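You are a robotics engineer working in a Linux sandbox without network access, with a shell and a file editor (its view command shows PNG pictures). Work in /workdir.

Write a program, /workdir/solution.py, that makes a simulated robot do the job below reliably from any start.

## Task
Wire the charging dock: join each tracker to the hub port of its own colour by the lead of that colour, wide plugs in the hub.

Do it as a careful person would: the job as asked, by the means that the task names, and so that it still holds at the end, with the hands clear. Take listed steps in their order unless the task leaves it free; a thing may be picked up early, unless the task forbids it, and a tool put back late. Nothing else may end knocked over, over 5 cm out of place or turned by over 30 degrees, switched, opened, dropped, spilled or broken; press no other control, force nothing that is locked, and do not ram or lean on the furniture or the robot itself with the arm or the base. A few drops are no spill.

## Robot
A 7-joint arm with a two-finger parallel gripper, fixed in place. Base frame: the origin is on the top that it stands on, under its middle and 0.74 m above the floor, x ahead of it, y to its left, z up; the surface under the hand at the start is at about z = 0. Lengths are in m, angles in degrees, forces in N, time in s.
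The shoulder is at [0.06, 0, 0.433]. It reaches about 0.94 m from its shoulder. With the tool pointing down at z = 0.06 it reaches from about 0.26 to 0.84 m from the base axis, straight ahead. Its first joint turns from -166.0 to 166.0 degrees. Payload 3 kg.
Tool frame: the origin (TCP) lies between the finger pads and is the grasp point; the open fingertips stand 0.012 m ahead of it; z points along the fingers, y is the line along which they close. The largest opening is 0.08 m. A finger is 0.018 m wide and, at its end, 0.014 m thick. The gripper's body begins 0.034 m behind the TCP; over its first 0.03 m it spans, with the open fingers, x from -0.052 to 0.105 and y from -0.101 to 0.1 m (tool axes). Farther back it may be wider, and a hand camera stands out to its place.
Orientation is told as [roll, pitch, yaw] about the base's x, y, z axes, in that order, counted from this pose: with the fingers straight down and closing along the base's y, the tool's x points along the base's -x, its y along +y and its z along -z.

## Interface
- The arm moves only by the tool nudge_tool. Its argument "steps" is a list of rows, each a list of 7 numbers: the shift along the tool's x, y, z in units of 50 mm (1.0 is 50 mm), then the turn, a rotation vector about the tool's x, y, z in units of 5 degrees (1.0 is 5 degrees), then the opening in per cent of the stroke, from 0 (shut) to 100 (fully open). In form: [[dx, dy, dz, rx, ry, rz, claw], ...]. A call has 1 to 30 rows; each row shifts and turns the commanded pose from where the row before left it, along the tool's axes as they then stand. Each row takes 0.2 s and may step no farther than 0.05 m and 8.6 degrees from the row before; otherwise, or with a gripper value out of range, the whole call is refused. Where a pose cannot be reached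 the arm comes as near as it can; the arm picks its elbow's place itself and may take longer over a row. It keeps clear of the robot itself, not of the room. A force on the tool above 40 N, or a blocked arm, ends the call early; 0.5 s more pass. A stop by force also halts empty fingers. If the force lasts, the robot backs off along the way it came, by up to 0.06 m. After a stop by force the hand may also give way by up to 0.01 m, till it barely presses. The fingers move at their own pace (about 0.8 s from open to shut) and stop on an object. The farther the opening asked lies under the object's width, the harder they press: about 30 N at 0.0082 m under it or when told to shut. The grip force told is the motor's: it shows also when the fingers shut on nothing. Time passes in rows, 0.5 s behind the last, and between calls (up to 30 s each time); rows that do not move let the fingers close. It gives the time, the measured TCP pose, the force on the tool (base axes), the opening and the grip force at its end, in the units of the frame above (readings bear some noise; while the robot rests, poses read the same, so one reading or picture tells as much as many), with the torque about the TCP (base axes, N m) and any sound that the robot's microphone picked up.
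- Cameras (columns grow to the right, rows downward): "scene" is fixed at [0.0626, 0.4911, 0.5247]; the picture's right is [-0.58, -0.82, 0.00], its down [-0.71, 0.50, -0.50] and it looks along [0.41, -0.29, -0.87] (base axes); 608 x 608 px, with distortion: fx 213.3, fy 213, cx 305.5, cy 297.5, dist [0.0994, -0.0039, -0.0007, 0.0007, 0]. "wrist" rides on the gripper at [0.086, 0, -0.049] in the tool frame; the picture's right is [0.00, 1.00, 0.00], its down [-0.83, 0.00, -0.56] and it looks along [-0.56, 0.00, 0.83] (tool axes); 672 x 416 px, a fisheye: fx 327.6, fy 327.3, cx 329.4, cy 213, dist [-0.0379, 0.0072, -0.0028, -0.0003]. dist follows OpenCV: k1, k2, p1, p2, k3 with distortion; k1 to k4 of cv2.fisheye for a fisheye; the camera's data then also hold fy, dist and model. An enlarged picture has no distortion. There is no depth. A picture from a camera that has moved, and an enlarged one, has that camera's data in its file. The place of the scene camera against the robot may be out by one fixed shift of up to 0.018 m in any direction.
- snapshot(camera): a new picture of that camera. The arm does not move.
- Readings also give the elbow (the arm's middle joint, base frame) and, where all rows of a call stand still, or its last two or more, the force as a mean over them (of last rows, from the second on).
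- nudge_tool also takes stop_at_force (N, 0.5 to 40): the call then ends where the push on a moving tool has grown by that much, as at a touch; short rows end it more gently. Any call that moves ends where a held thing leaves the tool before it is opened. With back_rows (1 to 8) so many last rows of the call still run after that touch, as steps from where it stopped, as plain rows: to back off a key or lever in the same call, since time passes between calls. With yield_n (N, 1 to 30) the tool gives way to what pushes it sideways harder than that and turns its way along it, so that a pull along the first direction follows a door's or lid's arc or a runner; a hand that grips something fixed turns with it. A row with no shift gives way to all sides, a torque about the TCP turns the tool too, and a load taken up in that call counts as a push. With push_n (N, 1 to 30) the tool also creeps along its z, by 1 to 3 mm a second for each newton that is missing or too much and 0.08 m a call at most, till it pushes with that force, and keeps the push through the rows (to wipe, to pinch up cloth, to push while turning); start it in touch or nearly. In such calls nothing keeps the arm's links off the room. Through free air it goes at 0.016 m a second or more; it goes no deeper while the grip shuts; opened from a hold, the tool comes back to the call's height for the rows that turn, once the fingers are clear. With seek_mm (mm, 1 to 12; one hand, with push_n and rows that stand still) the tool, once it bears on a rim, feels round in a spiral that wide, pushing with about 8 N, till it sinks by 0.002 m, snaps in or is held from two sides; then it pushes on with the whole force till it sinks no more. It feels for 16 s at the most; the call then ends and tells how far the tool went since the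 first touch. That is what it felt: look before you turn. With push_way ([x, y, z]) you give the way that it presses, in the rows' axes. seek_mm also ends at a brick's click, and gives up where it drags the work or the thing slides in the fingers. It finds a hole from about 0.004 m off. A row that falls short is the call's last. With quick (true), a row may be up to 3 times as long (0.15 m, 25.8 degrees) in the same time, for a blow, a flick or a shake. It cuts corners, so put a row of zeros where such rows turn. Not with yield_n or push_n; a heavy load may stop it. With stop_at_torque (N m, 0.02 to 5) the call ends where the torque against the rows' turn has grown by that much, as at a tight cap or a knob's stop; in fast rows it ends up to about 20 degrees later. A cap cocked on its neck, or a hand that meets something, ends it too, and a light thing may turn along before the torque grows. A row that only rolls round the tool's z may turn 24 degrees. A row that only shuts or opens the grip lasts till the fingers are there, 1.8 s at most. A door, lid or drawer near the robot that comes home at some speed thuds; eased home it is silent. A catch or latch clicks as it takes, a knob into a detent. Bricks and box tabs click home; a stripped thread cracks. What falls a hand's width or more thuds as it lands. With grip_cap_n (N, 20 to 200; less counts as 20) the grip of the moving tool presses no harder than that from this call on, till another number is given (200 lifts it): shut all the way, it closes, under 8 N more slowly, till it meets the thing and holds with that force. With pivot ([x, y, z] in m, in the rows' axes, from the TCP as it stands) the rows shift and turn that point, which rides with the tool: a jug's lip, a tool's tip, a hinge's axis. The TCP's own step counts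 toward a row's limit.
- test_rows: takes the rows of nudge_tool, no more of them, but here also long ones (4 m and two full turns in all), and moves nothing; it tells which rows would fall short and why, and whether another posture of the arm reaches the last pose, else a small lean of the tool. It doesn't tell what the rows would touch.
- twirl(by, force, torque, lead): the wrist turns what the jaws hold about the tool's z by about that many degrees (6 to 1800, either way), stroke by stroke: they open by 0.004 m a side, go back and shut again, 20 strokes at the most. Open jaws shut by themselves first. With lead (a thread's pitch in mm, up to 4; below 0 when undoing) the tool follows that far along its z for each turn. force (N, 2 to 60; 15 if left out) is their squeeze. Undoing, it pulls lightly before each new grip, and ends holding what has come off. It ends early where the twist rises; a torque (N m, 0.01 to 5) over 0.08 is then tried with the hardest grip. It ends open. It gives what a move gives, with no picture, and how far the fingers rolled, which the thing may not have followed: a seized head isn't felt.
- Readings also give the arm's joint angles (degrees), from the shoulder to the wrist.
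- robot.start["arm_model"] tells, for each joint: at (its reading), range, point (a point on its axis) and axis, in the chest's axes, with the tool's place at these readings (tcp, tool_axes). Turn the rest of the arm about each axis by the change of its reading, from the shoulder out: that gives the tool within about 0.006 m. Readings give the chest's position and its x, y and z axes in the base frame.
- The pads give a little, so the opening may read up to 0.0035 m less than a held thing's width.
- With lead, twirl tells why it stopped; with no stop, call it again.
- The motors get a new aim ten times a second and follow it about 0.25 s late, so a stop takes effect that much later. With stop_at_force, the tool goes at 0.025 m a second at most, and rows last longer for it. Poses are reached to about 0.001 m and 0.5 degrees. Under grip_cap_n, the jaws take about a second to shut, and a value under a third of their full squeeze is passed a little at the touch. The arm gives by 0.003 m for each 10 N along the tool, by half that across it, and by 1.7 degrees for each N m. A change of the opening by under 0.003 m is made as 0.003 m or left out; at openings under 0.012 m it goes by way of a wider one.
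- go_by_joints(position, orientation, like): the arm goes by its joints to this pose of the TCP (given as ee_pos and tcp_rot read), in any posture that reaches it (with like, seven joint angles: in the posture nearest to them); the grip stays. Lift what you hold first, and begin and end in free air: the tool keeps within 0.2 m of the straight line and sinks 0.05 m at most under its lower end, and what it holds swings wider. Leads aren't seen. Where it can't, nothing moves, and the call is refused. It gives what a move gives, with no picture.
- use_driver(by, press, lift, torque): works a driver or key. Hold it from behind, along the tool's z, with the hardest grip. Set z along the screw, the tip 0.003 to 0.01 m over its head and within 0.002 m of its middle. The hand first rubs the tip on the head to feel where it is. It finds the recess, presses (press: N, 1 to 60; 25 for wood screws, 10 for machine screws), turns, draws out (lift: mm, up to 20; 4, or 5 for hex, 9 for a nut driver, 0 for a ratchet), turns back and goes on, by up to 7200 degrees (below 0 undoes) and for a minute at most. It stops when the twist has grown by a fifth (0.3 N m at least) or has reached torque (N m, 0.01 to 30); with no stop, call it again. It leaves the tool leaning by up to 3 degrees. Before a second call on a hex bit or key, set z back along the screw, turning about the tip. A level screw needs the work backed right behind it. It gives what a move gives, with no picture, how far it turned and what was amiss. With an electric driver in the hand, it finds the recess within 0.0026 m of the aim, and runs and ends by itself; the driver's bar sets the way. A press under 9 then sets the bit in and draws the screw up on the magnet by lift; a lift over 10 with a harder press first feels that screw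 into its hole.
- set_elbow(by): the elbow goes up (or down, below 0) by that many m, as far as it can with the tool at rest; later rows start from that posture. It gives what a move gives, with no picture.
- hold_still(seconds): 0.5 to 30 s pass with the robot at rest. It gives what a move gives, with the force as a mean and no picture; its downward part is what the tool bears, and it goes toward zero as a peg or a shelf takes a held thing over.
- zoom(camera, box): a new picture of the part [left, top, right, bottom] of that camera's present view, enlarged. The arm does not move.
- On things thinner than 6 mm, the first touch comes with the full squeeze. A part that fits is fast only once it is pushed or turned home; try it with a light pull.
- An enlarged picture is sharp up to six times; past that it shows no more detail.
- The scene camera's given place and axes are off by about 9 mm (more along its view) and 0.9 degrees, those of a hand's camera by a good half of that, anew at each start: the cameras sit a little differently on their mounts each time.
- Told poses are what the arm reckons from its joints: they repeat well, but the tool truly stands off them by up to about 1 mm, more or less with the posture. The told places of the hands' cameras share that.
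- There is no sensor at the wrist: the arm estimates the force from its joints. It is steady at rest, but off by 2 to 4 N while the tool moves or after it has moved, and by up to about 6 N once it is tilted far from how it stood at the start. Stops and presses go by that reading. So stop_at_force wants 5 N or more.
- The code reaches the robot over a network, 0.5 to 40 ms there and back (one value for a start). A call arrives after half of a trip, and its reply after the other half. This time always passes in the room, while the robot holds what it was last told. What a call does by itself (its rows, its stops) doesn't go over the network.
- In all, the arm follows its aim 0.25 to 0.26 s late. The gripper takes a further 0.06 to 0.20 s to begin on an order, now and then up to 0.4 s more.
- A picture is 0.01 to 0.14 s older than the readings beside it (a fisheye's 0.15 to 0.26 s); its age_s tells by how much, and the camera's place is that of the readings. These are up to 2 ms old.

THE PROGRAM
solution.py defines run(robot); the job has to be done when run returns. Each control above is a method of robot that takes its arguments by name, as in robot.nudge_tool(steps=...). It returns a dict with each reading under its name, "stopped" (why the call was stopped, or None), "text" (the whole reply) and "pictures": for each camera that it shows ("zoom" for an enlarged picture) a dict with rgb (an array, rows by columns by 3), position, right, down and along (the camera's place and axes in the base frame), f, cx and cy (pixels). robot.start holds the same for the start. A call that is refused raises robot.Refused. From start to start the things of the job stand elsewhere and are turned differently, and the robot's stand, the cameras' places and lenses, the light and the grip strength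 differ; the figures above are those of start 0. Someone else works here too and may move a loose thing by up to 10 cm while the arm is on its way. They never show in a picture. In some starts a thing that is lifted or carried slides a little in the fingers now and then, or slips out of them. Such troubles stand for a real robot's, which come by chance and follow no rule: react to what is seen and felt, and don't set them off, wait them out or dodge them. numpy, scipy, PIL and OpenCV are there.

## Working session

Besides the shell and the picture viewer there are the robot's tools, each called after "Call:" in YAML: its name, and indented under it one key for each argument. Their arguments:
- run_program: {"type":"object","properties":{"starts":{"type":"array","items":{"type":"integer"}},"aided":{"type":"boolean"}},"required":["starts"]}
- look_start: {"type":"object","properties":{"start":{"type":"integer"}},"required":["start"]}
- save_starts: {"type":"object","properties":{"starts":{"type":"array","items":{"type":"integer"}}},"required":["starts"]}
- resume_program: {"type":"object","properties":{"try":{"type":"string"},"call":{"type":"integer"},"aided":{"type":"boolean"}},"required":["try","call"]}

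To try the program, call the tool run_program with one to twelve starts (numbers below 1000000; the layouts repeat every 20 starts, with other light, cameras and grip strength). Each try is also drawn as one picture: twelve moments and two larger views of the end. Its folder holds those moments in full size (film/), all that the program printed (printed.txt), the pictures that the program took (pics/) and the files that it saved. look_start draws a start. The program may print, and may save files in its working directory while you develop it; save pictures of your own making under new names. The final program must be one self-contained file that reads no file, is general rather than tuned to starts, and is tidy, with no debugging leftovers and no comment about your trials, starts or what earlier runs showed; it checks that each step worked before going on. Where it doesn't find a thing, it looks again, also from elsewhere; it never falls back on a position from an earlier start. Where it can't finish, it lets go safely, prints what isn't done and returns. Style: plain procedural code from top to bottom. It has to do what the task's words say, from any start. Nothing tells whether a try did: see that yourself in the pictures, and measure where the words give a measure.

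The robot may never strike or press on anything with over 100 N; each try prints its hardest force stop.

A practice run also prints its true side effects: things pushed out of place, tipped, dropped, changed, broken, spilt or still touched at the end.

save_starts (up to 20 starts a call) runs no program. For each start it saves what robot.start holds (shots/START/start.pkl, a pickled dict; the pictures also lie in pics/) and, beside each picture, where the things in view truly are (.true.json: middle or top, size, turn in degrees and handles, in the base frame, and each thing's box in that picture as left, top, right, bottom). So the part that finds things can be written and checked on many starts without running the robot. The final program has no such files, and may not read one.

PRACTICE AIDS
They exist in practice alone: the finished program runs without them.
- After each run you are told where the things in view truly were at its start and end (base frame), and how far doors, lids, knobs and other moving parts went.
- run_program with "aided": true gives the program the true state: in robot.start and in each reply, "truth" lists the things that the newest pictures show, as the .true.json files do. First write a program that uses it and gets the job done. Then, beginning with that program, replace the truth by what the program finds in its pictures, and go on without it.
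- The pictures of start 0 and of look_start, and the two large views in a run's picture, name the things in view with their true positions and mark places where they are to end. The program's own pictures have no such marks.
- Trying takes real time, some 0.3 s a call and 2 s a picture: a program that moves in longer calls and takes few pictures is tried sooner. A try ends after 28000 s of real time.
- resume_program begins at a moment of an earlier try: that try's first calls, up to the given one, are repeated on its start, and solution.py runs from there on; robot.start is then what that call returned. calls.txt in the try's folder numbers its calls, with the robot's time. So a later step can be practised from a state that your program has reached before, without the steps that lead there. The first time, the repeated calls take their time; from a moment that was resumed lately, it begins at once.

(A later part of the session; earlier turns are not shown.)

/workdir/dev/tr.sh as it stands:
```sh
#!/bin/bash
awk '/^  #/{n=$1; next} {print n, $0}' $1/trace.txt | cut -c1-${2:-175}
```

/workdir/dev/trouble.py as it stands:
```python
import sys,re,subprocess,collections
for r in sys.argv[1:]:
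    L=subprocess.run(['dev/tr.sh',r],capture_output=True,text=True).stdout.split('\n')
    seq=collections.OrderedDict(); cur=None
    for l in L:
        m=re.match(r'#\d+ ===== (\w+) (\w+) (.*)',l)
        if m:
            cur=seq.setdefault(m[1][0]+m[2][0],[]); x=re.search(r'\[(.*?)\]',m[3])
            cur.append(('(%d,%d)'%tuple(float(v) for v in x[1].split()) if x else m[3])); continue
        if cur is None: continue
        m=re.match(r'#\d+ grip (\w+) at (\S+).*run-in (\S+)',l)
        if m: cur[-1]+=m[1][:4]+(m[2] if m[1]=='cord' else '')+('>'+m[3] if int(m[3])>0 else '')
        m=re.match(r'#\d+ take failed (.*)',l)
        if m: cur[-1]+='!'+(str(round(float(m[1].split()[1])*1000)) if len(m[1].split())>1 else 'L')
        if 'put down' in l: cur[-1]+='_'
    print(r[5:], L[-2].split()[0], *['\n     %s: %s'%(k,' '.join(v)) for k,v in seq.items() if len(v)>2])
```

Call:
run_program:
  starts: [264,304,293,297,296,300,301,302,288,294,298,285]

```text
start 264: the program ran to its end; ended at 952 s after 645 calls; force stops 0; side effects: none; picture: runs/042_start264/film.png
truly, at the start (base frame, m): red lead middle [0.579, 0.437, 0.002]; wide red plug middle [0.579, 0.333, 0.005], turned 163.0 degrees; narrow red plug middle [0.522, 0.352, 0.005], turned 163.0 degrees; yellow lead middle [0.419, 0.416, 0.004]; wide yellow plug middle [0.467, 0.322, 0.005], turned -168.0 degrees; narrow yellow plug middle [0.408, 0.316, 0.005], turned -172.0 degrees; green lead middle [0.355, 0.471, 0.004]; wide green plug middle [0.347, 0.373, 0.005], turned 155.0 degrees; narrow green plug middle [0.292, 0.385, 0.005], turned 160.0 degrees; blue lead middle [0.236, 0.417, 0.002]; wide blue plug middle [0.274, 0.32, 0.005], turned -176.0 degrees; narrow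 blue plug middle [0.214, 0.317, 0.005], turned -176.0 degrees; white lead middle [0.136, 0.4, 0.002]; wide white plug middle [0.132, 0.296, 0.005], turned 161.0 degrees; narrow white plug middle [0.076, 0.317, 0.005], turned 161.0 degrees
truly, at the end (base frame, m): red lead middle [0.419, 0.364, 0.021]; wide red plug middle [0.346, 0.285, 0.034], turned 180.0 degrees; narrow red plug middle [0.492, 0.286, 0.034], turned -178.0 degrees; yellow lead middle [0.434, 0.338, 0.024]; wide yellow plug middle [0.375, 0.285, 0.034], turned 180.0 degrees; narrow yellow plug middle [0.564, 0.286, 0.034], turned 4.0 degrees; green lead middle [0.25, 0.345, 0.019]; wide green plug middle [0.318, 0.285, 0.034], turned 178.0 degrees; narrow green plug middle [0.114, 0.288, 0.033], turned 176.0 degrees; blue lead middle [0.317, 0.33, 0.026]; wide blue plug middle [0.432, 0.285, 0.034], turned -178.0 degrees; narrow blue plug middle [0.257, 0.286, 0.034], turned 180.0 degrees; white lead middle [0.183, 0.398, 0.014]; wide white plug middle [0.158, 0.321, 0.005], turned 10.0 degrees; narrow white plug middle [0.185, 0.286, 0.035], turned -1.0 degrees; cooler middle [-0.059, 0.443, 0.053], turned 180.0 degrees
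Not done: these plugs are not in their ports: wide white
real s 1907 cpu 148.1

start 304: the program ran to its end; ended at 423 s after 287 calls; force stops 0; side effects: none; picture: runs/042_start304/film.png
truly, at the start (base frame, m): red lead middle [0.58, 0.437, 0.002]; wide red plug middle [0.579, 0.333, 0.005], turned 163.0 degrees; narrow red plug middle [0.522, 0.352, 0.005], turned 163.0 degrees; yellow lead middle [0.419, 0.416, 0.004]; wide yellow plug middle [0.467, 0.322, 0.005], turned -168.0 degrees; narrow yellow plug middle [0.408, 0.315, 0.005], turned -172.0 degrees; green lead middle [0.355, 0.471, 0.004]; wide green plug middle [0.347, 0.373, 0.005], turned 155.0 degrees; narrow green plug middle [0.292, 0.385, 0.005], turned 160.0 degrees; blue lead middle [0.236, 0.417, 0.002]; wide blue plug middle [0.274, 0.32, 0.005], turned -176.0 degrees; narrow blue plug middle [0.214, 0.317, 0.005], turned -176.0 degrees; white lead middle [0.137, 0.4, 0.002]; wide white plug middle [0.132, 0.296, 0.005], turned 161.0 degrees; narrow white plug middle [0.076, 0.317, 0.005], turned 161.0 degrees
truly, at the end (base frame, m): red lead middle [0.419, 0.365, 0.023]; wide red plug middle [0.346, 0.284, 0.034], turned 180.0 degrees; narrow red plug middle [0.492, 0.286, 0.033], turned -178.0 degrees; yellow lead middle [0.443, 0.339, 0.021]; wide yellow plug middle [0.375, 0.284, 0.034], turned 180.0 degrees; narrow yellow plug middle [0.562, 0.287, 0.034], turned -171.0 degrees; green lead middle [0.215, 0.367, 0.016]; wide green plug middle [0.317, 0.285, 0.034], turned 179.0 degrees; narrow green plug middle [0.113, 0.286, 0.034], turned 180.0 degrees; blue lead middle [0.343, 0.374, 0.015]; wide blue plug middle [0.432, 0.285, 0.033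], turned -177.0 degrees; narrow blue plug middle [0.258, 0.286, 0.033], turned 179.0 degrees; white lead middle [0.296, 0.367, 0.025]; wide white plug middle [0.404, 0.284, 0.034], turned -180.0 degrees; narrow white plug middle [0.185, 0.286, 0.035], turned 180.0 degrees; cooler middle [-0.058, 0.443, 0.053], turned 180.0 degrees
All five leads are plugged in.
real s 884 cpu 68.1

start 293: the program ran to its end; ended at 370 s after 235 calls; force stops 0; side effects: none; picture: runs/042_start293/film.png
truly, at the start (base frame, m): red lead middle [0.45, 0.506, 0.002]; wide red plug middle [0.509, 0.421, 0.005], turned -164.0 degrees; narrow red plug middle [0.452, 0.403, 0.005], turned -164.0 degrees; yellow lead middle [0.416, 0.515, 0.003]; wide yellow plug middle [0.4, 0.409, 0.005], turned 156.0 degrees; narrow yellow plug middle [0.348, 0.441, 0.005], turned 156.0 degrees; green lead middle [0.399, 0.416, 0.004]; wide green plug middle [0.446, 0.328, 0.005], turned -164.0 degrees; narrow green plug middle [0.388, 0.313, 0.005], turned -164.0 degrees; blue lead middle [0.232, 0.458, 0.002]; wide blue plug middle [0.275, 0.363, 0.005], turned -171.0 degrees; narrow blue plug middle [0.217, 0.357, 0.005], turned -175.0 degrees; white lead middle [0.181, 0.479, 0.004]; wide white plug middle [0.164, 0.376, 0.005], turned 154.0 degrees; narrow white plug middle [0.111, 0.404, 0.005], turned 154.0 degrees; cooler middle [-0.058, 0.443, 0.053], turned 180.0 degrees
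truly, at the end (base frame, m): red lead middle [0.419, 0.363, 0.019]; wide red plug middle [0.346, 0.284, 0.034], turned 180.0 degrees; narrow red plug middle [0.492, 0.286, 0.034], turned -175.0 degrees; yellow lead middle [0.465, 0.371, 0.019]; wide yellow plug middle [0.376, 0.285, 0.033], turned -1.0 degrees; narrow yellow plug middle [0.564, 0.286, 0.033], turned -179.0 degrees; green lead middle [0.226, 0.37, 0.016]; wide green plug middle [0.317, 0.285, 0.034], turned -179.0 degrees; narrow green plug middle [0.115, 0.287, 0.033], turned 173.0 degrees; blue lead middle [0.34, 0.373, 0.02]; wide blue plug middle [0.433, 0.285, 0.034], turned -179.0 degrees; narrow blue plug middle [0.258, 0.286, 0.034], turned 178.0 degrees; white lead middle [0.296, 0.367, 0.022]; wide white plug middle [0.404, 0.285, 0.034], turned -179.0 degrees; narrow white plug middle [0.185, 0.286, 0.033], turned 179.0 degrees; cooler middle [-0.058, 0.443, 0.053], turned 180.0 degrees
All five leads are plugged in.
real s 809 cpu 61.6

start 297: the program ran to its end; ended at 392 s after 260 calls; force stops 0; side effects: none; picture: runs/042_start297/film.png
truly, at the start (base frame, m): red lead middle [0.522, 0.473, 0.003]; wide red plug middle [0.595, 0.4, 0.005], turned -151.0 degrees; narrow red plug middle [0.542, 0.371, 0.005], turned -153.0 degrees; yellow lead middle [0.486, 0.473, 0.003]; wide yellow plug middle [0.489, 0.362, 0.005], turned 172.0 degrees; narrow yellow plug middle [0.436, 0.391, 0.005], turned 170.0 degrees; green lead middle [0.328, 0.407, 0.002]; wide green plug middle [0.375, 0.314, 0.005], turned -170.0 degrees; narrow green plug middle [0.316, 0.305, 0.005], turned -170.0 degrees; blue lead middle [0.238, 0.43, 0.002]; wide blue plug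 middle [0.268, 0.33, 0.005], turned 180.0 degrees; narrow blue plug middle [0.208, 0.332, 0.005], turned 180.0 degrees; white lead middle [0.141, 0.42, 0.002]; wide white plug middle [0.136, 0.316, 0.005], turned 161.0 degrees; narrow white plug middle [0.08, 0.337, 0.005], turned 161.0 degrees
truly, at the end (base frame, m): red lead middle [0.422, 0.363, 0.019]; wide red plug middle [0.346, 0.284, 0.034], turned 180.0 degrees; narrow red plug middle [0.493, 0.286, 0.034], turned -179.0 degrees; yellow lead middle [0.463, 0.359, 0.021]; wide yellow plug middle [0.375, 0.285, 0.034], turned 179.0 degrees; narrow yellow plug middle [0.563, 0.286, 0.034], turned -172.0 degrees; green lead middle [0.218, 0.37, 0.016]; wide green plug middle [0.317, 0.285, 0.033], turned -178.0 degrees; narrow green plug middle [0.114, 0.286, 0.034], turned 178.0 degrees; blue lead middle [0.333, 0.371, 0.019]; wide blue plug middle [0.432, 0.285, 0.033], turned -179.0 degrees; narrow blue plug middle [0.258, 0.286, 0.034], turned 179.0 degrees; white lead middle [0.301, 0.364, 0.018]; wide white plug middle [0.404, 0.284, 0.034], turned -180.0 degrees; narrow white plug middle [0.185, 0.286, 0.034], turned 180.0 degrees; cooler middle [-0.058, 0.443, 0.053], turned 180.0 degrees
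All five leads are plugged in.
real s 779 cpu 63.5

start 296: the program ran to its end; ended at 351 s after 230 calls; force stops 1, the hardest at 40 N; side effects: none; picture: runs/042_start296/film.png
truly, at the start (base frame, m): red lead middle [0.571, 0.475, 0.002]; wide red plug middle [0.604, 0.376, 0.005], turned -179.0 degrees; narrow red plug middle [0.544, 0.376, 0.005], turned -179.0 degrees; yellow lead middle [0.498, 0.401, 0.002]; wide yellow plug middle [0.51, 0.298, 0.005], turned 170.0 degrees; narrow yellow plug middle [0.451, 0.309, 0.005], turned 170.0 degrees; green lead middle [0.354, 0.394, 0.002]; wide green plug middle [0.381, 0.294, 0.005], turned 179.0 degrees; narrow green plug middle [0.321, 0.296, 0.005], turned 179.0 degrees; blue lead middle [0.276, 0.395, 0.002]; wide blue plug middle [0.285, 0.292, 0.005], turned 168.0 degrees; narrow blue plug middle [0.227, 0.305, 0.005], turned 168.0 degrees; white lead middle [0.046, 0.445, 0.002]; wide white plug middle [0.11, 0.363, 0.005], turned -159.0 degrees; narrow white plug middle [0.054, 0.342, 0.005], turned -159.0 degrees; cooler middle [-0.058, 0.443, 0.053], turned 180.0 degrees
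truly, at the end (base frame, m): red lead middle [0.42, 0.364, 0.019]; wide red plug middle [0.346, 0.285, 0.034], turned 179.0 degrees; narrow red plug middle [0.492, 0.287, 0.033], turned -178.0 degrees; yellow lead middle [0.47, 0.353, 0.019]; wide yellow plug middle [0.375, 0.285, 0.034], turned 179.0 degrees; narrow yellow plug middle [0.564, 0.286, 0.034], turned -178.0 degrees; green lead middle [0.218, 0.37, 0.017]; wide green plug middle [0.317, 0.285, 0.034], turned -179.0 degrees; narrow green plug middle [0.114, 0.286, 0.034], turned 177.0 degrees; blue lead middle [0.345, 0.374, 0.016]; wide blue plug middle [0.433, 0.286, 0.033], turned -179.0 degrees; narrow blue plug middle [0.257, 0.286, 0.034], turned 180.0 degrees; white lead middle [0.296, 0.367, 0.022]; wide white plug middle [0.404, 0.284, 0.034], turned -180.0 degrees; narrow white plug middle [0.185, 0.286, 0.035], turned 179.0 degrees; cooler middle [-0.058, 0.443, 0.053], turned 180.0 degrees
All five leads are plugged in.
real s 682 cpu 61.2

start 300: the program ran to its end; ended at 392 s after 242 calls; force stops 0; side effects: none; picture: runs/042_start300/film.png
truly, at the start (base frame, m): red lead middle [0.527, 0.468, 0.002]; wide red plug middle [0.518, 0.364, 0.005], turned 158.0 degrees; narrow red plug middle [0.463, 0.388, 0.005], turned 158.0 degrees; yellow lead middle [0.43, 0.399, 0.002]; wide yellow plug middle [0.417, 0.294, 0.005], turned 153.0 degrees; narrow yellow plug middle [0.364, 0.322, 0.005], turned 153.0 degrees; green lead middle [0.207, 0.436, 0.002]; wide green plug middle [0.264, 0.346, 0.005], turned -163.0 degrees; narrow green plug middle [0.205, 0.336, 0.005], turned -166.0 degrees; blue lead middle [0.127, 0.479, 0.002]; wide blue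 plug middle [0.142, 0.379, 0.005], turned 173.0 degrees; narrow blue plug middle [0.095, 0.383, 0.005], turned 172.0 degrees; white lead middle [0.001, 0.424, 0.002]; wide white plug middle [0.04, 0.328, 0.005], turned -175.0 degrees; narrow white plug middle [-0.02, 0.324, 0.005], turned -175.0 degrees
truly, at the end (base frame, m): red lead middle [0.319, 0.363, 0.02]; wide red plug middle [0.246, 0.285, 0.034], turned 180.0 degrees; narrow red plug middle [0.392, 0.286, 0.034], turned -177.0 degrees; yellow lead middle [0.368, 0.353, 0.018]; wide yellow plug middle [0.275, 0.285, 0.034], turned 180.0 degrees; narrow yellow plug middle [0.464, 0.286, 0.034], turned -176.0 degrees; green lead middle [0.139, 0.361, 0.02]; wide green plug middle [0.217, 0.285, 0.034], turned 180.0 degrees; narrow green plug middle [0.015, 0.286, 0.034], turned 175.0 degrees; blue lead middle [0.219, 0.361, 0.021]; wide blue plug middle [0.332, 0.285, 0.034], turned -177.0 degrees; narrow blue plug middle [0.157, 0.286, 0.034], turned 180.0 degrees; white lead middle [0.198, 0.365, 0.018]; wide white plug middle [0.304, 0.285, 0.034], turned -179.0 degrees; narrow white plug middle [0.085, 0.286, 0.034], turned 179.0 degrees; cooler middle [-0.159, 0.443, 0.053], turned -180.0 degrees
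All five leads are plugged in.
real s 832 cpu 57.3

start 301: the program ran to its end; ended at 373 s after 246 calls; force stops 0; side effects: none; picture: runs/042_start301/film.png
truly, at the start (base frame, m): red lead middle [0.59, 0.426, 0.002]; wide red plug middle [0.608, 0.323, 0.005], turned 173.0 degrees; narrow red plug middle [0.548, 0.332, 0.005], turned 173.0 degrees; yellow lead middle [0.445, 0.454, 0.002]; wide yellow plug middle [0.486, 0.358, 0.005], turned -174.0 degrees; narrow yellow plug middle [0.427, 0.353, 0.005], turned -174.0 degrees; green lead middle [0.304, 0.458, 0.003]; wide green plug middle [0.361, 0.371, 0.005], turned -164.0 degrees; narrow green plug middle [0.303, 0.356, 0.005], turned -165.0 degrees; blue lead middle [0.281, 0.451, 0.004]; wide blue plug middle [0.255, 0.334, 0.005], turned 159.0 degrees; narrow blue plug middle [0.207, 0.402, 0.005], turned 155.0 degrees; white lead middle [0.133, 0.425, 0.002]; wide white plug middle [0.157, 0.324, 0.005], turned 177.0 degrees; narrow white plug middle [0.098, 0.329, 0.005], turned 177.0 degrees
truly, at the end (base frame, m): red lead middle [0.421, 0.363, 0.02]; wide red plug middle [0.346, 0.284, 0.034], turned 180.0 degrees; narrow red plug middle [0.493, 0.286, 0.034], turned -180.0 degrees; yellow lead middle [0.47, 0.353, 0.019]; wide yellow plug middle [0.375, 0.285, 0.033], turned 180.0 degrees; narrow yellow plug middle [0.564, 0.286, 0.034], turned -178.0 degrees; green lead middle [0.217, 0.37, 0.016]; wide green plug middle [0.317, 0.285, 0.034], turned -179.0 degrees; narrow green plug middle [0.114, 0.286, 0.033], turned 177.0 degrees; blue lead middle [0.345, 0.374, 0.016]; wide blue plug middle [0.433, 0.285, 0.034], turned -179.0 degrees; narrow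 blue plug middle [0.257, 0.286, 0.034], turned 180.0 degrees; white lead middle [0.295, 0.367, 0.022]; wide white plug middle [0.404, 0.285, 0.034], turned -180.0 degrees; narrow white plug middle [0.185, 0.286, 0.034], turned 180.0 degrees; cooler middle [-0.058, 0.443, 0.053], turned 180.0 degrees
All five leads are plugged in.
real s 727 cpu 56.6

start 302: the program ran to its end; ended at 347 s after 232 calls; force stops 0; side effects: none; picture: runs/042_start302/film.png
truly, at the start (base frame, m): red lead middle [0.381, 0.537, 0.0]; wide red plug middle [0.411, 0.438, 0.005], turned -180.0 degrees; narrow red plug middle [0.351, 0.439, 0.005], turned -180.0 degrees; yellow lead middle [0.427, 0.411, 0.004]; wide yellow plug middle [0.441, 0.309, 0.005], turned 171.0 degrees; narrow yellow plug middle [0.382, 0.319, 0.005], turned 171.0 degrees; green lead middle [0.283, 0.427, 0.002]; wide green plug middle [0.25, 0.329, 0.005], turned 145.0 degrees; narrow green plug middle [0.202, 0.364, 0.005], turned 145.0 degrees; blue lead middle [0.11, 0.455, 0.002]; wide blue plug middle [0.143, 0.356, 0.005], turned -179.0 degrees; narrow blue plug middle [0.083, 0.356, 0.005], turned -179.0 degrees; white lead middle [0.012, 0.473, 0.002]; wide white plug middle [0.046, 0.375, 0.005], turned -178.0 degrees; narrow white plug middle [-0.014, 0.374, 0.005], turned -178.0 degrees; cooler middle [-0.159, 0.443, 0.053], turned -180.0 degrees
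truly, at the end (base frame, m): red lead middle [0.319, 0.363, 0.02]; wide red plug middle [0.246, 0.285, 0.034], turned 180.0 degrees; narrow red plug middle [0.393, 0.286, 0.035], turned -179.0 degrees; yellow lead middle [0.379, 0.369, 0.017]; wide yellow plug middle [0.275, 0.285, 0.033], turned 179.0 degrees; narrow yellow plug middle [0.465, 0.286, 0.033], turned 2.0 degrees; green lead middle [0.12, 0.369, 0.016]; wide green plug middle [0.217, 0.285, 0.034], turned -179.0 degrees; narrow green plug middle [0.013, 0.286, 0.033], turned 179.0 degrees; blue lead middle [0.24, 0.374, 0.019]; wide blue plug middle [0.333, 0.285, 0.033], turned -179.0 degrees; narrow blue plug middle [0.157, 0.287, 0.034], turned 179.0 degrees; white lead middle [0.195, 0.367, 0.021]; wide white plug middle [0.304, 0.285, 0.034], turned -180.0 degrees; narrow white plug middle [0.085, 0.287, 0.033], turned -180.0 degrees; cooler middle [-0.159, 0.443, 0.053], turned -180.0 degrees
All five leads are plugged in.
real s 678 cpu 57.1

start 288: the program ran to its end; ended at 448 s after 270 calls; force stops 1, the hardest at 40 N; side effects: none; picture: runs/042_start288/film.png
truly, at the start (base frame, m): red lead middle [0.373, 0.466, 0.002]; wide red plug middle [0.419, 0.372, 0.005], turned -170.0 degrees; narrow red plug middle [0.36, 0.364, 0.005], turned -170.0 degrees; yellow lead middle [0.275, 0.439, 0.002]; wide yellow plug middle [0.297, 0.337, 0.005], turned 176.0 degrees; narrow yellow plug middle [0.238, 0.343, 0.005], turned 176.0 degrees; green lead middle [0.333, 0.357, 0.007]; wide green plug middle [0.372, 0.262, 0.005], turned -177.0 degrees; narrow green plug middle [0.312, 0.26, 0.005], turned -177.0 degrees; blue lead middle [0.155, 0.432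, 0.002]; wide blue plug middle [0.155, 0.328, 0.005], turned 163.0 degrees; narrow blue plug middle [0.098, 0.347, 0.005], turned 163.0 degrees; white lead middle [-0.017, 0.366, 0.002]; wide white plug middle [0.047, 0.284, 0.005], turned -159.0 degrees; narrow white plug middle [-0.01, 0.264, 0.005], turned -159.0 degrees; cooler middle [-0.159, 0.393, 0.053], turned -180.0 degrees
truly, at the end (base frame, m): red lead middle [0.319, 0.313, 0.02]; wide red plug middle [0.246, 0.235, 0.034], turned 179.0 degrees; narrow red plug middle [0.393, 0.236, 0.033], turned 180.0 degrees; yellow lead middle [0.368, 0.308, 0.025]; wide yellow plug middle [0.275, 0.235, 0.034], turned 179.0 degrees; narrow yellow plug middle [0.464, 0.236, 0.034], turned -177.0 degrees; green lead middle [0.134, 0.313, 0.022]; wide green plug middle [0.218, 0.235, 0.033], turned 178.0 degrees; narrow green plug middle [0.014, 0.236, 0.034], turned 178.0 degrees; blue lead middle [0.22, 0.307, 0.025]; wide blue plug middle [0.333, 0.235, 0.034], turned -178.0 degrees; narrow blue plug middle [0.156, 0.236, 0.034], turned -177.0 degrees; white lead middle [0.197, 0.316, 0.017]; wide white plug middle [0.304, 0.235, 0.034], turned -180.0 degrees; narrow white plug middle [0.085, 0.236, 0.033], turned 180.0 degrees; cooler middle [-0.159, 0.393, 0.053], turned -180.0 degrees
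All five leads are plugged in.
real s 958 cpu 73.4

start 294: the program ran to its end; ended at 512 s after 330 calls; force stops 0; side effects: none; picture: runs/042_start294/film.png
truly, at the start (base frame, m): red lead middle [0.543, 0.496, 0.003]; wide red plug middle [0.57, 0.395, 0.005], turned 178.0 degrees; narrow red plug middle [0.51, 0.399, 0.005], turned 178.0 degrees; yellow lead middle [0.508, 0.408, 0.002]; wide yellow plug middle [0.529, 0.306, 0.005], turned 175.0 degrees; narrow yellow plug middle [0.469, 0.313, 0.005], turned 175.0 degrees; green lead middle [0.336, 0.452, 0.002]; wide green plug middle [0.366, 0.352, 0.005], turned 180.0 degrees; narrow green plug middle [0.306, 0.353, 0.005], turned 180.0 degrees; blue lead middle [0.26, 0.431, 0.002]; wide blue plug middle [0.27, 0.327, 0.005], turned 169.0 degrees; narrow blue plug middle [0.212, 0.34, 0.005], turned 169.0 degrees; white lead middle [0.046, 0.461, 0.002]; wide white plug middle [0.128, 0.398, 0.005], turned -144.0 degrees; narrow white plug middle [0.079, 0.364, 0.005], turned -144.0 degrees; cooler middle [-0.058, 0.443, 0.053], turned 180.0 degrees
truly, at the end (base frame, m): red lead middle [0.419, 0.364, 0.02]; wide red plug middle [0.347, 0.285, 0.034], turned 179.0 degrees; narrow red plug middle [0.493, 0.286, 0.034], turned -179.0 degrees; yellow lead middle [0.475, 0.368, 0.019]; wide yellow plug middle [0.375, 0.284, 0.034], turned 180.0 degrees; narrow yellow plug middle [0.564, 0.286, 0.034], turned 2.0 degrees; green lead middle [0.222, 0.369, 0.018]; wide green plug middle [0.317, 0.285, 0.034], turned -179.0 degrees; narrow green plug middle [0.114, 0.286, 0.034], turned 177.0 degrees; blue lead middle [0.337, 0.371, 0.024]; wide blue plug middle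 [0.433, 0.284, 0.034], turned -180.0 degrees; narrow blue plug middle [0.257, 0.286, 0.033], turned -179.0 degrees; white lead middle [0.302, 0.363, 0.017]; wide white plug middle [0.403, 0.285, 0.034], turned -179.0 degrees; narrow white plug middle [0.185, 0.286, 0.033], turned -178.0 degrees; cooler middle [-0.058, 0.443, 0.053], turned 180.0 degrees
All five leads are plugged in.
real s 1167 cpu 80.4

start 298: the program ran to its end; ended at 652 s after 411 calls; force stops 2, the hardest at 40 N; side effects: none; picture: runs/042_start298/film.png
truly, at the start (base frame, m): red lead middle [0.468, 0.53, 0.001]; wide red plug middle [0.504, 0.432, 0.005], turned -177.0 degrees; narrow red plug middle [0.444, 0.431, 0.005], turned -177.0 degrees; yellow lead middle [0.518, 0.409, 0.004]; wide yellow plug middle [0.5, 0.308, 0.005], turned 152.0 degrees; narrow yellow plug middle [0.448, 0.337, 0.005], turned 152.0 degrees; green lead middle [0.299, 0.46, 0.002]; wide green plug middle [0.367, 0.38, 0.005], turned -155.0 degrees; narrow green plug middle [0.312, 0.358, 0.005], turned -157.0 degrees; blue lead middle [0.226, 0.482, 0.003]; wide blue plug middle [0.253, 0.38, 0.005], turned -179.0 degrees; narrow blue plug middle [0.207, 0.387, 0.005], turned -175.0 degrees; white lead middle [0.138, 0.481, 0.002]; wide white plug middle [0.148, 0.376, 0.005], turned 174.0 degrees; narrow white plug middle [0.091, 0.392, 0.005], turned 166.0 degrees; cooler middle [-0.059, 0.443, 0.053], turned -180.0 degrees
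truly, at the end (base frame, m): red lead middle [0.447, 0.335, 0.019]; wide red plug middle [0.346, 0.285, 0.034], turned 180.0 degrees; narrow red plug middle [0.493, 0.286, 0.034], turned -180.0 degrees; yellow lead middle [0.452, 0.332, 0.033]; wide yellow plug middle [0.375, 0.285, 0.034], turned -180.0 degrees; narrow yellow plug middle [0.565, 0.286, 0.034], turned 0.0 degrees; green lead middle [0.246, 0.346, 0.026]; wide green plug middle [0.318, 0.286, 0.033], turned 179.0 degrees; narrow green plug middle [0.113, 0.286, 0.034], turned 179.0 degrees; blue lead middle [0.333, 0.371, 0.022]; wide blue plug middle [0.433, 0.285, 0.034], turned -179.0 degrees; narrow blue plug middle [0.258, 0.288, 0.033], turned 177.0 degrees; white lead middle [0.297, 0.365, 0.016]; wide white plug middle [0.404, 0.285, 0.034], turned -179.0 degrees; narrow white plug middle [0.186, 0.286, 0.034], turned 179.0 degrees
All five leads are plugged in.
real s 1476 cpu 100.7

start 285: the program ran to its end; ended at 329 s after 213 calls; force stops 0; side effects: none; picture: runs/042_start285/film.png
truly, at the start (base frame, m): red lead middle [0.553, 0.426, 0.003]; wide red plug middle [0.588, 0.329, 0.005], turned -176.0 degrees; narrow red plug middle [0.528, 0.326, 0.005], turned -179.0 degrees; yellow lead middle [0.494, 0.473, 0.002]; wide yellow plug middle [0.458, 0.375, 0.005], turned 149.0 degrees; narrow yellow plug middle [0.412, 0.412, 0.005], turned 142.0 degrees; green lead middle [0.326, 0.443, 0.002]; wide green plug middle [0.357, 0.343, 0.005], turned -180.0 degrees; narrow green plug middle [0.297, 0.344, 0.005], turned -180.0 degrees; blue lead middle [0.196, 0.424, 0.002]; wide blue plug middle [0.239, 0.329, 0.005], turned -173.0 degrees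; narrow blue plug middle [0.179, 0.323, 0.005], turned -173.0 degrees; white lead middle [0.056, 0.439, 0.002]; wide white plug middle [0.129, 0.365, 0.005], turned -152.0 degrees; narrow white plug middle [0.076, 0.338, 0.005], turned -152.0 degrees
truly, at the end (base frame, m): red lead middle [0.429, 0.369, 0.025]; wide red plug middle [0.346, 0.284, 0.034], turned 180.0 degrees; narrow red plug middle [0.493, 0.286, 0.034], turned 180.0 degrees; yellow lead middle [0.469, 0.353, 0.022]; wide yellow plug middle [0.375, 0.284, 0.034], turned 180.0 degrees; narrow yellow plug middle [0.565, 0.286, 0.034], turned -179.0 degrees; green lead middle [0.215, 0.371, 0.018]; wide green plug middle [0.316, 0.285, 0.034], turned -176.0 degrees; narrow green plug middle [0.114, 0.286, 0.034], turned 178.0 degrees; blue lead middle [0.33, 0.37, 0.021]; wide blue plug middle [0.433, 0.284, 0.034], turned -180.0 degrees; narrow blue plug middle [0.256, 0.286, 0.034], turned -178.0 degrees; white lead middle [0.3, 0.365, 0.02]; wide white plug middle [0.404, 0.285, 0.034], turned -179.0 degrees; narrow white plug middle [0.185, 0.286, 0.035], turned 180.0 degrees; cooler middle [-0.058, 0.443, 0.053], turned 180.0 degrees
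All five leads are plugged in.
real s 690 cpu 52.8
```

```bash
cd /workdir; python3 dev/trouble.py runs/042_* | cut -c1-220; dev/tr.sh runs/042_start264 | cut -c1-170
```

```text
042_start264 #645 
     ww: (-243,25)body_ (-351,249)cord-96!L (-339,252)cord-96 
     gn: (-84,112)body proud proud 
     gw: (-27,71)body>14!L (-27,70)body>13!L (-27,71)body>14_ (-201,56)coll 
     yn: (6,103)body>34_ (-18,106)any_ (110,144)roll!L (23,143)roll!5 (43,131)body proud 
     yw: (-16,149)body>14!17 (-18,141)body>34!17 (-19,140)any!17 (-20,140)body>14_ (37,102)any_ (102,140)body_ (87,145)roll 
     bn: (-185,12)cord-16_ (-130,124)roll!L (-106,188)cord-144!0 (-130,121)coll_ (-116,22)cord-160 (-85,70)roll!L (-76,66)roll_ (-95,150)roll_ (-40,128)roll proud proud
042_start285 #213
042_start288 #270 
     ww: (-226,61)cord-24_ (-170,63)any_ (-119,165)coll
042_start293 #235
042_start294 #330 
     wn: (-211,81)body (-150,12)cord-156 (-134,31) (-134,32) (-134,32)cord-16_ (-167,78)cord-92!0 (-176,92)body
042_start296 #230
042_start297 #260 
     rn: (162,68)cord-88 (95,96)cord-28_ (122,169)body
042_start298 #411 
     yn: (2,39) (72,225)cord-176 (48,65)cord-64_ (88,242)any!0 (-48,51)cord-176!0 (-114,88)cord-16_ (-78,144)body>34!0 (-91,107)body!10 (-87,97)cord-112!0 (-94,104)coll_ (-154,175)roll!L (-154,176)body
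042_start300 #242
042_start301 #246 
     bn: (-129,70)roll!L (-124,70)roll!L (-180,117)body 
     ww: (-217,53)coll!0 (-218,53)any_ (-184,59)coll
042_start302 #232
042_start304 #287 
     gw: (66,91)body>34_ (-78,130)cord-55_ (-71,88)body
#10 calibration [-6.15  5.62  2.11 -6.72  3.61 16.77] [374.78 271.79  -0.12  -2.23] 0.19 [120, 60, 60, 158, 174]
#14 rims [0.8  0.83 0.82 0.82 0.83 0.17]
#14 calibration [-6.15  5.83  2.39 -5.27  3.59 16.83] [374.74 271.77  -0.22  -2.06] 0.23 [132, 60, 62, 184, 198, 28, 38]
#14 discs [-0.118, 0.118, -0.262, -0.19, 0.19] [[-1.12, -1.14, -0.32, 0.39, -0.2], [0.4, 0.14, -0.81, -1.07, -0.2], [-0.81, -0.16, 0.4, -0.44, -0.2], [-0.0, -0.01, -0.01,
#14 {('green', 'wide'): -0.058, ('red', 'wide'): -0.029, ('yellow', 'wide'): 0.0, ('white', 'wide'): 0.029, ('blue', 'wide'): 0.058, ('blue', 'narrow'): -0.118, ('red', '
#20 survey [('rw', 0.91, 203, 63, -17), ('rn', 0.89, 146, 80, -17), ('yw', 0.79, 91, 52, 13), ('yn', 0.71, 32, 44, 11), ('gw', 0.7, -29, 103, -24), ('gn', 0.7, -85, 113, 
#22 ===== white wide 0.78 [-243.5   25.4] -19 False 0.31
#23 grip body at 0 tilt 25 turn 0 roll 4 open 22 run-in 0 out [0. 1.] price 0.17 refused 0
#28 put down [-230.  145.] 0
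#34 ===== green narrow 0.97 [-84.1 112.5] -20 False -0.51
#35 grip body at 0 tilt 25 turn 0 roll 0 open 18 run-in 0 out [0. 0.] price 1.13 refused 0
#40 in hand narrow 0.69 [-0.3  0.5  0.   1.4  0.   0. ] 0.69 [ -0.3   0.6  -0.1  -0.  -17.6   0.2]
#42 press True True 0.0115 [1.1, 8.5, -0.6]
#47 seat green narrow 0.71 [-0.1 -2.   0.   1.3]
#57 survey [('rw', 0.91, 203, 62, -18), ('rn', 0.88, 146, 80, -17), ('yw', 0.74, 74, 64, 48), ('yn', 0.7, 25, 40, 45), ('gw', 0.7, -28, 71, 35), ('bw', 0.7, -101, 49, 5),
#59 ===== green wide 0.98 [-27.2  71.8] 35 False 0.35
#60 grip body at -3 tilt 25 turn 0 roll 0 open 22 run-in 14 out [0. 0.] price 1.99 refused 0
#62 take failed 3.1
#65 ===== green wide 0.98 [-27.5  70.8] 37 False 0.34
#66 grip body at -3 tilt 14 turn 0 roll -4 open 22 run-in 13 out [0. 0.] price 3.23 refused 0
#68 take failed 2.7
#71 ===== green wide 0.98 [-27.7  71. ] 38 False 0.54
#72 grip body at -2 tilt 35 turn 0 roll 0 open 22 run-in 14 out [0. 0.] price 4.40 refused 0
#78 in hand wide 0.75 [ -0.1   9.9   0.  -14.1   0.   -0. ] 0.75 [ -0.1  10.   -0.4 -17.9 -30.9   0. ]
#79 put down [-200.   80.] 0
#85 ===== green wide 0.96 [-201.9   56.6] -14 False 0.45
#86 grip collar at -23 tilt 7 turn 0 roll 0 open 12 run-in -2 out [0. 0.] price 0.50 refused 0
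#92 in hand wide 0.48 [  -0.8    1.2    0.    26.7    0.  -104.4] 0.73 [  -0.     1.2    4.2  -16.9 -294.3  -14.7]
#94 press True True 0.0048 [1.1, 22.5, -2.0]
#99 seat green wide 0.92 [-0.1 -1.6  0.   7.7]
#101 ===== yellow narrow 0.4 [  6.2 103. ] 80 False -0.4
#102 grip body at -3 tilt 14 turn -10 roll -4 open 22 run-in 34 out [0. 0.] price 1.53 refused 0
#107 put down [-65. 145.] 0
#115 ===== yellow narrow 0.83 [-18.1 106.5] 52 True -0.61
#116 grip any at 10 tilt 7 turn 0 roll 0 open 15 run-in 0 out [0. 0.] price 3.22 refused 0
#120 put down [-80. 145.] 0
#132 survey [('rw', 0.9, 204, 62, -17), ('rn', 0.88, 147, 80, -17), ('yw', 0.67, -16, 149, 45), ('yn', 0.7, -52, 142, 33), ('bw', 0.7, -102, 49, 5), ('bn', 0.7, -162, 45,
#134 ===== yellow wide 0.72 [-16.1 149.4] 45 False 0.25
#135 grip body at -3 tilt 14 turn 0 roll 0 open 22 run-in 14 out [0. 0.] price 0.38 refused 0
#139 take failed 0.3 0.017
#142 pat 8.4
#145 ===== yellow wide 0.72 [-18.6 141.4] 42 False 0.24
#146 grip body at -3 tilt 25 turn -10 roll 0 open 26 run-in 34 out [0. 0.] price 1.96 refused 0
#150 take failed 0.1 0.017
#153 pat 9.0
#156 ===== yellow wide 0.66 [-19.8 140.7] 37 False 0.2
#157 grip any at 20 tilt 7 turn 0 roll 0 open 22 run-in 0 out [0. 0.] price 3.52 refused 0
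#160 take failed 0.2 0.0166
#164 ===== yellow wide 0.65 [-20.1 140.9] 36 False 0.11
#165 grip body at -3 tilt 7 turn 10 roll 0 open 26 run-in 14 out [-20.  27.] price 3.56 refused 0
#171 put down [ 25. 100.] 0
#177 ===== yellow wide 0.75 [ 37.6 102.6] 14 True 0.26
#178 grip any at 20 tilt 7 turn 0 roll 0 open 15 run-in 0 out [0. 0.] price 3.37 refused 0
#182 put down [130. 145.] 17
#188 ===== yellow narrow 0.71 [110.8 144.2] 49 True -0.19
#189 grip rolling at -1 tilt 2 turn 0 roll -16 open 13 run-in 0 out [0. 0.] price 0.51 refused 0
#193 take failed 11.8
#196 ===== yellow narrow 0.43 [ 23.1 143.3] 67 True -0.05
#197 grip rolling at -1 tilt 2 turn 0 roll -16 open 13 run-in 0 out [-27.  11.] price 3.52 refused 0
#202 take failed 2.5 0.005
#206 ===== yellow wide 0.58 [102.9 140. ] 58 False -0.08
#207 grip body at 0 tilt 14 turn -10 roll 0 open 26 run-in 0 out [0. 0.] price 0.31 refused 0
#211 put down [130. 170.] 0
#219 ===== yellow wide 0.59 [ 87.3 145.6] 0 True -0.04
#220 grip rolling at 0 tilt 9 turn 0 roll -16 open 17 run-in 0 out [0. 0.] price 2.16 refused 0
#227 in hand wide 0.67 [ 0.   1.5  0.  -5.3  0.  -0. ] 0.77 [  0.1   1.8   0.9 -13.2 -67.2   0.2]
#229 seek snap -0.7 [0.0004, -0.0067, 0.001]
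#233 seat yellow wide 0.61 [ -0.6   0.3   0.  -15.1]
#239 survey [('rw', 0.7, 204, 61, -17), ('rn', 0.7, 148, 79, -20), ('yn', 0.64, 43, 130, 85), ('bw', 0.81, -102, 48, 5), ('bn', 0.81, -161, 44, 4), ('wn', 0.85, -300, 66,
#241 ===== yellow narrow 0.64 [ 43.6 131.3] 88 False 0.09
#242 grip body at 0 tilt 25 turn 10 roll 0 open 22 run-in 0 out [0. 0.] price 0.23 refused 0
#248 in hand narrow 0.59 [-0.4  0.8  0.  63.3  0.  -0.3] 0.71 [   0.3    0.4    4.3   12.4 -245.5    0. ]
#250 seek snap -2.4 [0.0004, -0.0078, 0.0003]
#254 seat yellow narrow 0.51 [-0.1  0.7  0.  53.2]
#260 survey [('rw', 0.7, 203, 63, -17), ('rn', 0.7, 146, 81, -20), ('bw', 0.79, -102, 49, 4), ('bn', 0.68, -162, 44, 5), ('wn', 0.85, -301, 66, 12)]
#262 ===== blue wide 0.97 [-101.8   49. ] 5 False 0.34
#263 grip body at 0 tilt 14 turn 0 roll 0 open 22 run-in 0 out [0. 0.] price 0.00 refused 0
#269 in hand wide 0.63 [-0.1  0.2  0.  -2.   0.   0.3] 0.67 [ -0.2   0.9  -0.9  -1.  -30.2   0.7]
#271 press True True 0.0151 [1.9, 14.0, -1.9]
#276 seat blue wide 0.76 [-0.9  0.2  0.  27. ]
#280 ===== blue narrow 0.76 [-185.8   12. ] -42 False -0.34
#281 grip cord at -16 tilt 20 turn 22 roll 0 open 18 run-in 0 out [40. 45.] price 4.14 refused 0
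#283 arch 0.95 [ 0. -0.  1.]
#288 put down [-140.  120.] -52
#295 ===== blue narrow 0.45 [-130.7  124.9] -34 True -0.05
#296 grip rolling at -1 tilt 2 turn 0 roll 16 open 13 run-in 0 out [16. 23.] price 1.94 refused 0
#300 take failed 3.0
#303 ===== blue narrow 0.0 [-106.9  188.2] 166 False 0.0
#304 grip cord at -144 tilt 7 turn 110 roll 0 open 12 run-in 0 out [69. 10.] price 6.45 refused 0
#306 arch 0.91 [0. 0. 3.]
#309 take failed 3.3 0.0
#313 ===== blue narrow 0.59 [-130.6  121.9] -34 False -0.14
#314 grip collar at -23 tilt 7 turn 0 roll 0 open 12 run-in -2 out [28. 40.] price 1.30 refused 0
#321 put down [-110.   60.] -34
#327 ===== blue narrow 0.0 [-116.6   22.6] -29 False 0.0
#328 grip cord at -160 tilt 7 turn 115 roll 0 open 12 run-in 0 out [30. -3.] price 6.55 refused 0
#330 arch 0.93 [ 1. -1. 23.]
#338 seat blue narrow 0.0 [ 0.9  6.   0.  42.7]
#342 ===== blue narrow 0.75 [-85.4  70. ] -28 True -0.05
#343 grip rolling at 0 tilt 9 turn 0 roll 16 open 13 run-in 0 out [0. 0.] price 1.85 refused 0
#347 take failed 7.3
#350 ===== blue narrow 0.76 [-76.4  66.5] -16 True -0.05
#351 grip rolling at 1 tilt 16 turn 0 roll 16 open 13 run-in 0 out [0. 0.] price 3.52 refused 0
#358 in hand narrow 0.59 [-0.3  4.   0.   8.8  0.  -0.1] 0.69 [  -0.2    3.9    2.7    3.4 -178.5    0.4]
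#359 put down [-95. 145.] -52
#365 ===== blue narrow 0.77 [-95.8 150.8] -65 True -0.05
#366 grip rolling at 0 tilt 9 turn 0 roll 16 open 13 run-in 0 out [0. 0.] price 1.24 refused 0
#373 in hand narrow 0.57 [-0.1  5.4  0.   0.4  0.  -0. ] 0.63 [  -0.1    5.1    2.2   -4.  -124.2   -0.5]
#374 put down [-35. 120.] -17
#380 ===== blue narrow 0.77 [-40.7 128.6] -13 True -0.05
#381 grip rolling at -1 tilt 2 turn 0 roll -16 open 13 run-in 0 out [2. 8.] price 0.91 refused 0
#389 in hand narrow 0.67 [-0.6  1.7  0.   1.7  0.   0. ] 0.67 [-0.6  1.7  0.1  1.2 -5.2  0.3]
#391 press False True 0.0113 [1.1, 16.1, -1.3]
#396 seat blue narrow 0.49 [  0.2   3.4   0.  -15.1]
#398 seat blue narrow 0.49 [ -0.1   3.4   0.  -23.4]
#398 ===== blue narrow proud
#404 press False False 0.0041 [1.5, -0.7, 0.5]
#408 seat blue narrow 0.5 [ -0.3   3.6   0.  -25.8]
#410 seat blue narrow 0.49 [ -0.2   2.8   0.  -29.5]
#410 ===== blue narrow proud
#416 press False False 0.0046 [2.5, -3.5, 0.0]
#420 seat blue narrow 0.49 [  0.1   2.7   0.  -25.8]
#426 survey [('rw', 0.9, 203, 63, -17), ('rn', 0.86, 147, 81, -20), ('ww', 0.61, -226, 139, 24), ('wn', 0.7, -301, 66, 12)]
#428 ===== red narrow 0.93 [146.4  80.9] -21 False -0.48
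#429 grip body at 0 tilt 14 turn 0 roll 0 open 18 run-in 0 out [3. 9.] price 0.00 refused 0
#435 in hand narrow 0.65 [-0.4 -0.   0.   9.3  0.  -0.1] 0.67 [-0.4  0.  -0.3  9.7  6.2  0.5]
#437 press True True 0.0115 [1.0, 12.6, -2.1]
#442 seat red narrow 0.6 [-0.2 -1.   0.  13. ]
#444 ===== red wide 0.94 [201.4  58.9] 7 False 0.45
#445 grip collar at -23 tilt 7 turn 0 roll 0 open 12 run-in -2 out [0. 0.] price 0.50 refused 0
#452 in hand wide 0.7 [ -0.1   0.6   0.  -29.9   0.   17.8] 0.72 [ -0.1   0.6   0.1 -30.7 -26.3  19.3]
#454 press True True 0.0048 [0.0, 24.5, -1.5]
#459 seat red wide 0.65 [ 0.1 -1.9  0.   9.9]
#463 seat green narrow 0.81 [   4.4    0.3    0.  -299.5]
#465 seat blue narrow 0.55 [-0.8 -1.3  0.  -7.9]
#465 seat blue wide 0.8 [-1.1 -0.2  0.  25.2]
#465 seat green wide 0.89 [ -0.4  -0.6   0.  -14.3]
#465 seat red wide 0.65 [-0.4 -0.8  0.   6.9]
#465 seat yellow wide 0.52 [ -0.9   0.6   0.  -21.5]
#467 seat red narrow 0.6 [-0.7 -0.7  0.  14.9]
#467 seat yellow narrow 0.52 [ -2.4  -0.1   0.  169.1]
#469 seat green narrow 0.72 [   4.2   -0.5    0.  -303.8]
#471 seat yellow narrow 0.46 [ -1.7   0.1   0.  212.2]
#477 survey [('wn', 0.84, -301, 66, 12)]
#493 survey [('wn', 0.82, -301, 66, 13)]
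#495 seat green narrow 0.72 [   4.4   -0.2    0.  -310.2]
#495 ===== green narrow proud
#501 press False True 0.0046 [-0.7, 34.3, -0.1]
#506 seat green narrow 0.86 [  1.3   1.9   0.  -73.8]
#508 seat green narrow 0.87 [  1.    1.9   0.  -76.4]
#508 ===== green narrow proud
#516 in hand narrow 0.65 [ 0.2 -0.1  0.  -5.   0.   7.4] 0.71 [ 0.2 -0.1 -0.5 -2.8 67.1 25.5]
#518 press False False 0.0046 [1.2, -1.4, -0.5]
#518 short 4.6
#520 in hand narrow 0.66 [-0.1  0.9  0.  -4.5  0.  11.8] 0.67 [ 0.   0.8  0.4 -0.7 10.2 12.8]
#522 press True True 0.0048 [3.1, 23.4, -1.7]
#527 seat green narrow 0.87 [  0.7   0.7   0.  -41.2]
#529 seat green narrow 0.92 [  0.7   0.9   0.  -43.5]
#531 seat blue narrow 0.56 [ -0.4  -1.3   0.  -19.3]
#531 seat blue wide 0.78 [-0.7 -0.5  0.  26.2]
#531 seat green wide 0.89 [  0.3  -0.8   0.  -40.3]
#531 seat red wide 0.63 [-0.1 -0.7  0.   5.2]
#531 seat yellow wide 0.48 [-0.3  0.3  0.   0. ]
#533 seat red narrow 0.62 [-0.7 -0.6  0.  17.6]
#533 seat yellow narrow 0.53 [ -2.6   0.1   0.  175.9]
#535 seat yellow narrow 0.45 [ -2.8   0.5   0.  211.4]
#537 seat yellow narrow 0.46 [ -1.8   0.3   0.  213.8]
#537 ===== yellow narrow proud
#543 press False True 0.0048 [3.1, 33.2, 2.3]
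#548 seat yellow narrow 0.51 [ -0.6   1.    0.  105.4]
#550 seat red narrow 0.61 [-1.6 -0.5  0.  20.8]
#550 seat yellow narrow 0.52 [-2.1  1.2  0.  69.8]
#552 seat blue narrow 0.53 [ -2.   -0.3   0.  -31.5]
#552 seat blue wide 0.79 [-2.1 -0.6  0.  26. ]
#552 seat green wide 0.88 [ -1.   -0.8   0.  -37.4]
#552 seat red wide 0.63 [-1.4 -1.   0.   8.1]
#552 seat yellow wide 0.48 [-1.5  0.2  0.   3.3]
#554 seat green narrow 0.92 [  0.7   1.3   0.  -61.4]
#556 seat white wide 0.1 [   3.5   -0.1    0.  -268.2]
#558 ===== white wide 0.0 [-351.2  249. ] 173 False 0.0
#559 grip cord at -96 tilt 7 turn -175 roll 0 open 12 run-in 0 out [276. -71.] price 4.85 refused 0
#561 arch 0.91 [0. 0. 3.]
#563 take failed 57.4
#566 seat green narrow 0.91 [  0.8   1.3   0.  -55.8]
#568 seat blue narrow 0.55 [ -0.4   0.3   0.  -38. ]
#568 seat blue wide 0.77 [-0.8 -0.7  0.  27.7]
#568 seat green wide 0.9 [  0.2  -1.1   0.  -41.4]
#568 seat red wide 0.64 [-0.2 -1.2  0.   4.7]
#568 seat yellow wide 0.56 [ -1.    0.2   0.  -30.7]
#570 seat red narrow 0.6 [-0.2  0.6  0.  21.4]
#570 seat yellow narrow 0.52 [-0.6  2.6  0.  76.1]
#572 seat yellow narrow 0.51 [-2.3  1.   0.  25.6]
#574 seat white wide 0.23 [-0.  -7.7  0.  -0.8]
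#576 ===== white wide 0.0 [-339.   252.6] 150 False 0.0
#577 grip cord at -96 tilt 20 turn -161 roll 0 open 12 run-in 0 out [275. -78.] price 5.96 refused 0
#579 arch 0.92 [ 0. -1.  3.]
#615 seat green narrow 0.92 [  0.6   0.7   0.  -65.5]
#617 seat blue narrow 0.54 [ -1.   -0.7   0.  -22.9]
#617 seat blue wide 0.79 [-0.8 -0.3  0.  28.4]
#617 seat green wide 0.87 [ -0.   -0.6   0.  -42.8]
#617 seat red wide 0.61 [-0.3  0.6  0.   2.8]
#617 seat yellow wide 0.44 [-0.4  0.2  0.   3. ]
#619 seat red narrow 0.62 [-1.3  0.   0.  32. ]
#619 seat yellow narrow 0.53 [-1.9  1.8  0.  68.6]
#621 seat yellow wide 0.59 [ -0.6   0.1   0.  -25.5]
#623 ===== white narrow 0.7 [-229.3   85.2] -74 False -0.15
#624 grip body at -3 tilt 14 turn 0 roll 8 open 18 run-in 13 out [0. 0.] price 3.48 refused 0
#630 in hand narrow 0.41 [-0.4  3.9  0.  14.4  0.  -0. ] 0.43 [ -0.4   3.1   2.7   9.6 -68.1   0.5]
#632 press True True 0.0115 [-1.1, 11.6, -6.4]
#637 seat white narrow 0.96 [  0.6  -1.7   0.  -14.4]
#639 seat green narrow 0.92 [  0.8   0.9   0.  -67.4]
#639 seat white narrow 0.5 [  0.6  -2.    0.  -38.4]
#641 seat blue narrow 0.54 [-0.2 -4.1  0.  -8.5]
#641 seat blue wide 0.78 [-0.4 -0.5  0.  29.7]
#641 seat green wide 0.89 [  0.5  -0.7   0.  -39.5]
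#641 seat red wide 0.64 [ 0.  -0.9  0.   2.3]
#641 seat yellow wide 0.55 [ -0.6   0.4   0.  -28.5]
#643 seat red narrow 0.61 [-0.8 -0.7  0.  22.9]
#643 seat yellow narrow 0.53 [-1.5  1.4  0.  76.4]
#645 Not done: these plugs are not in their ports: wide white
```

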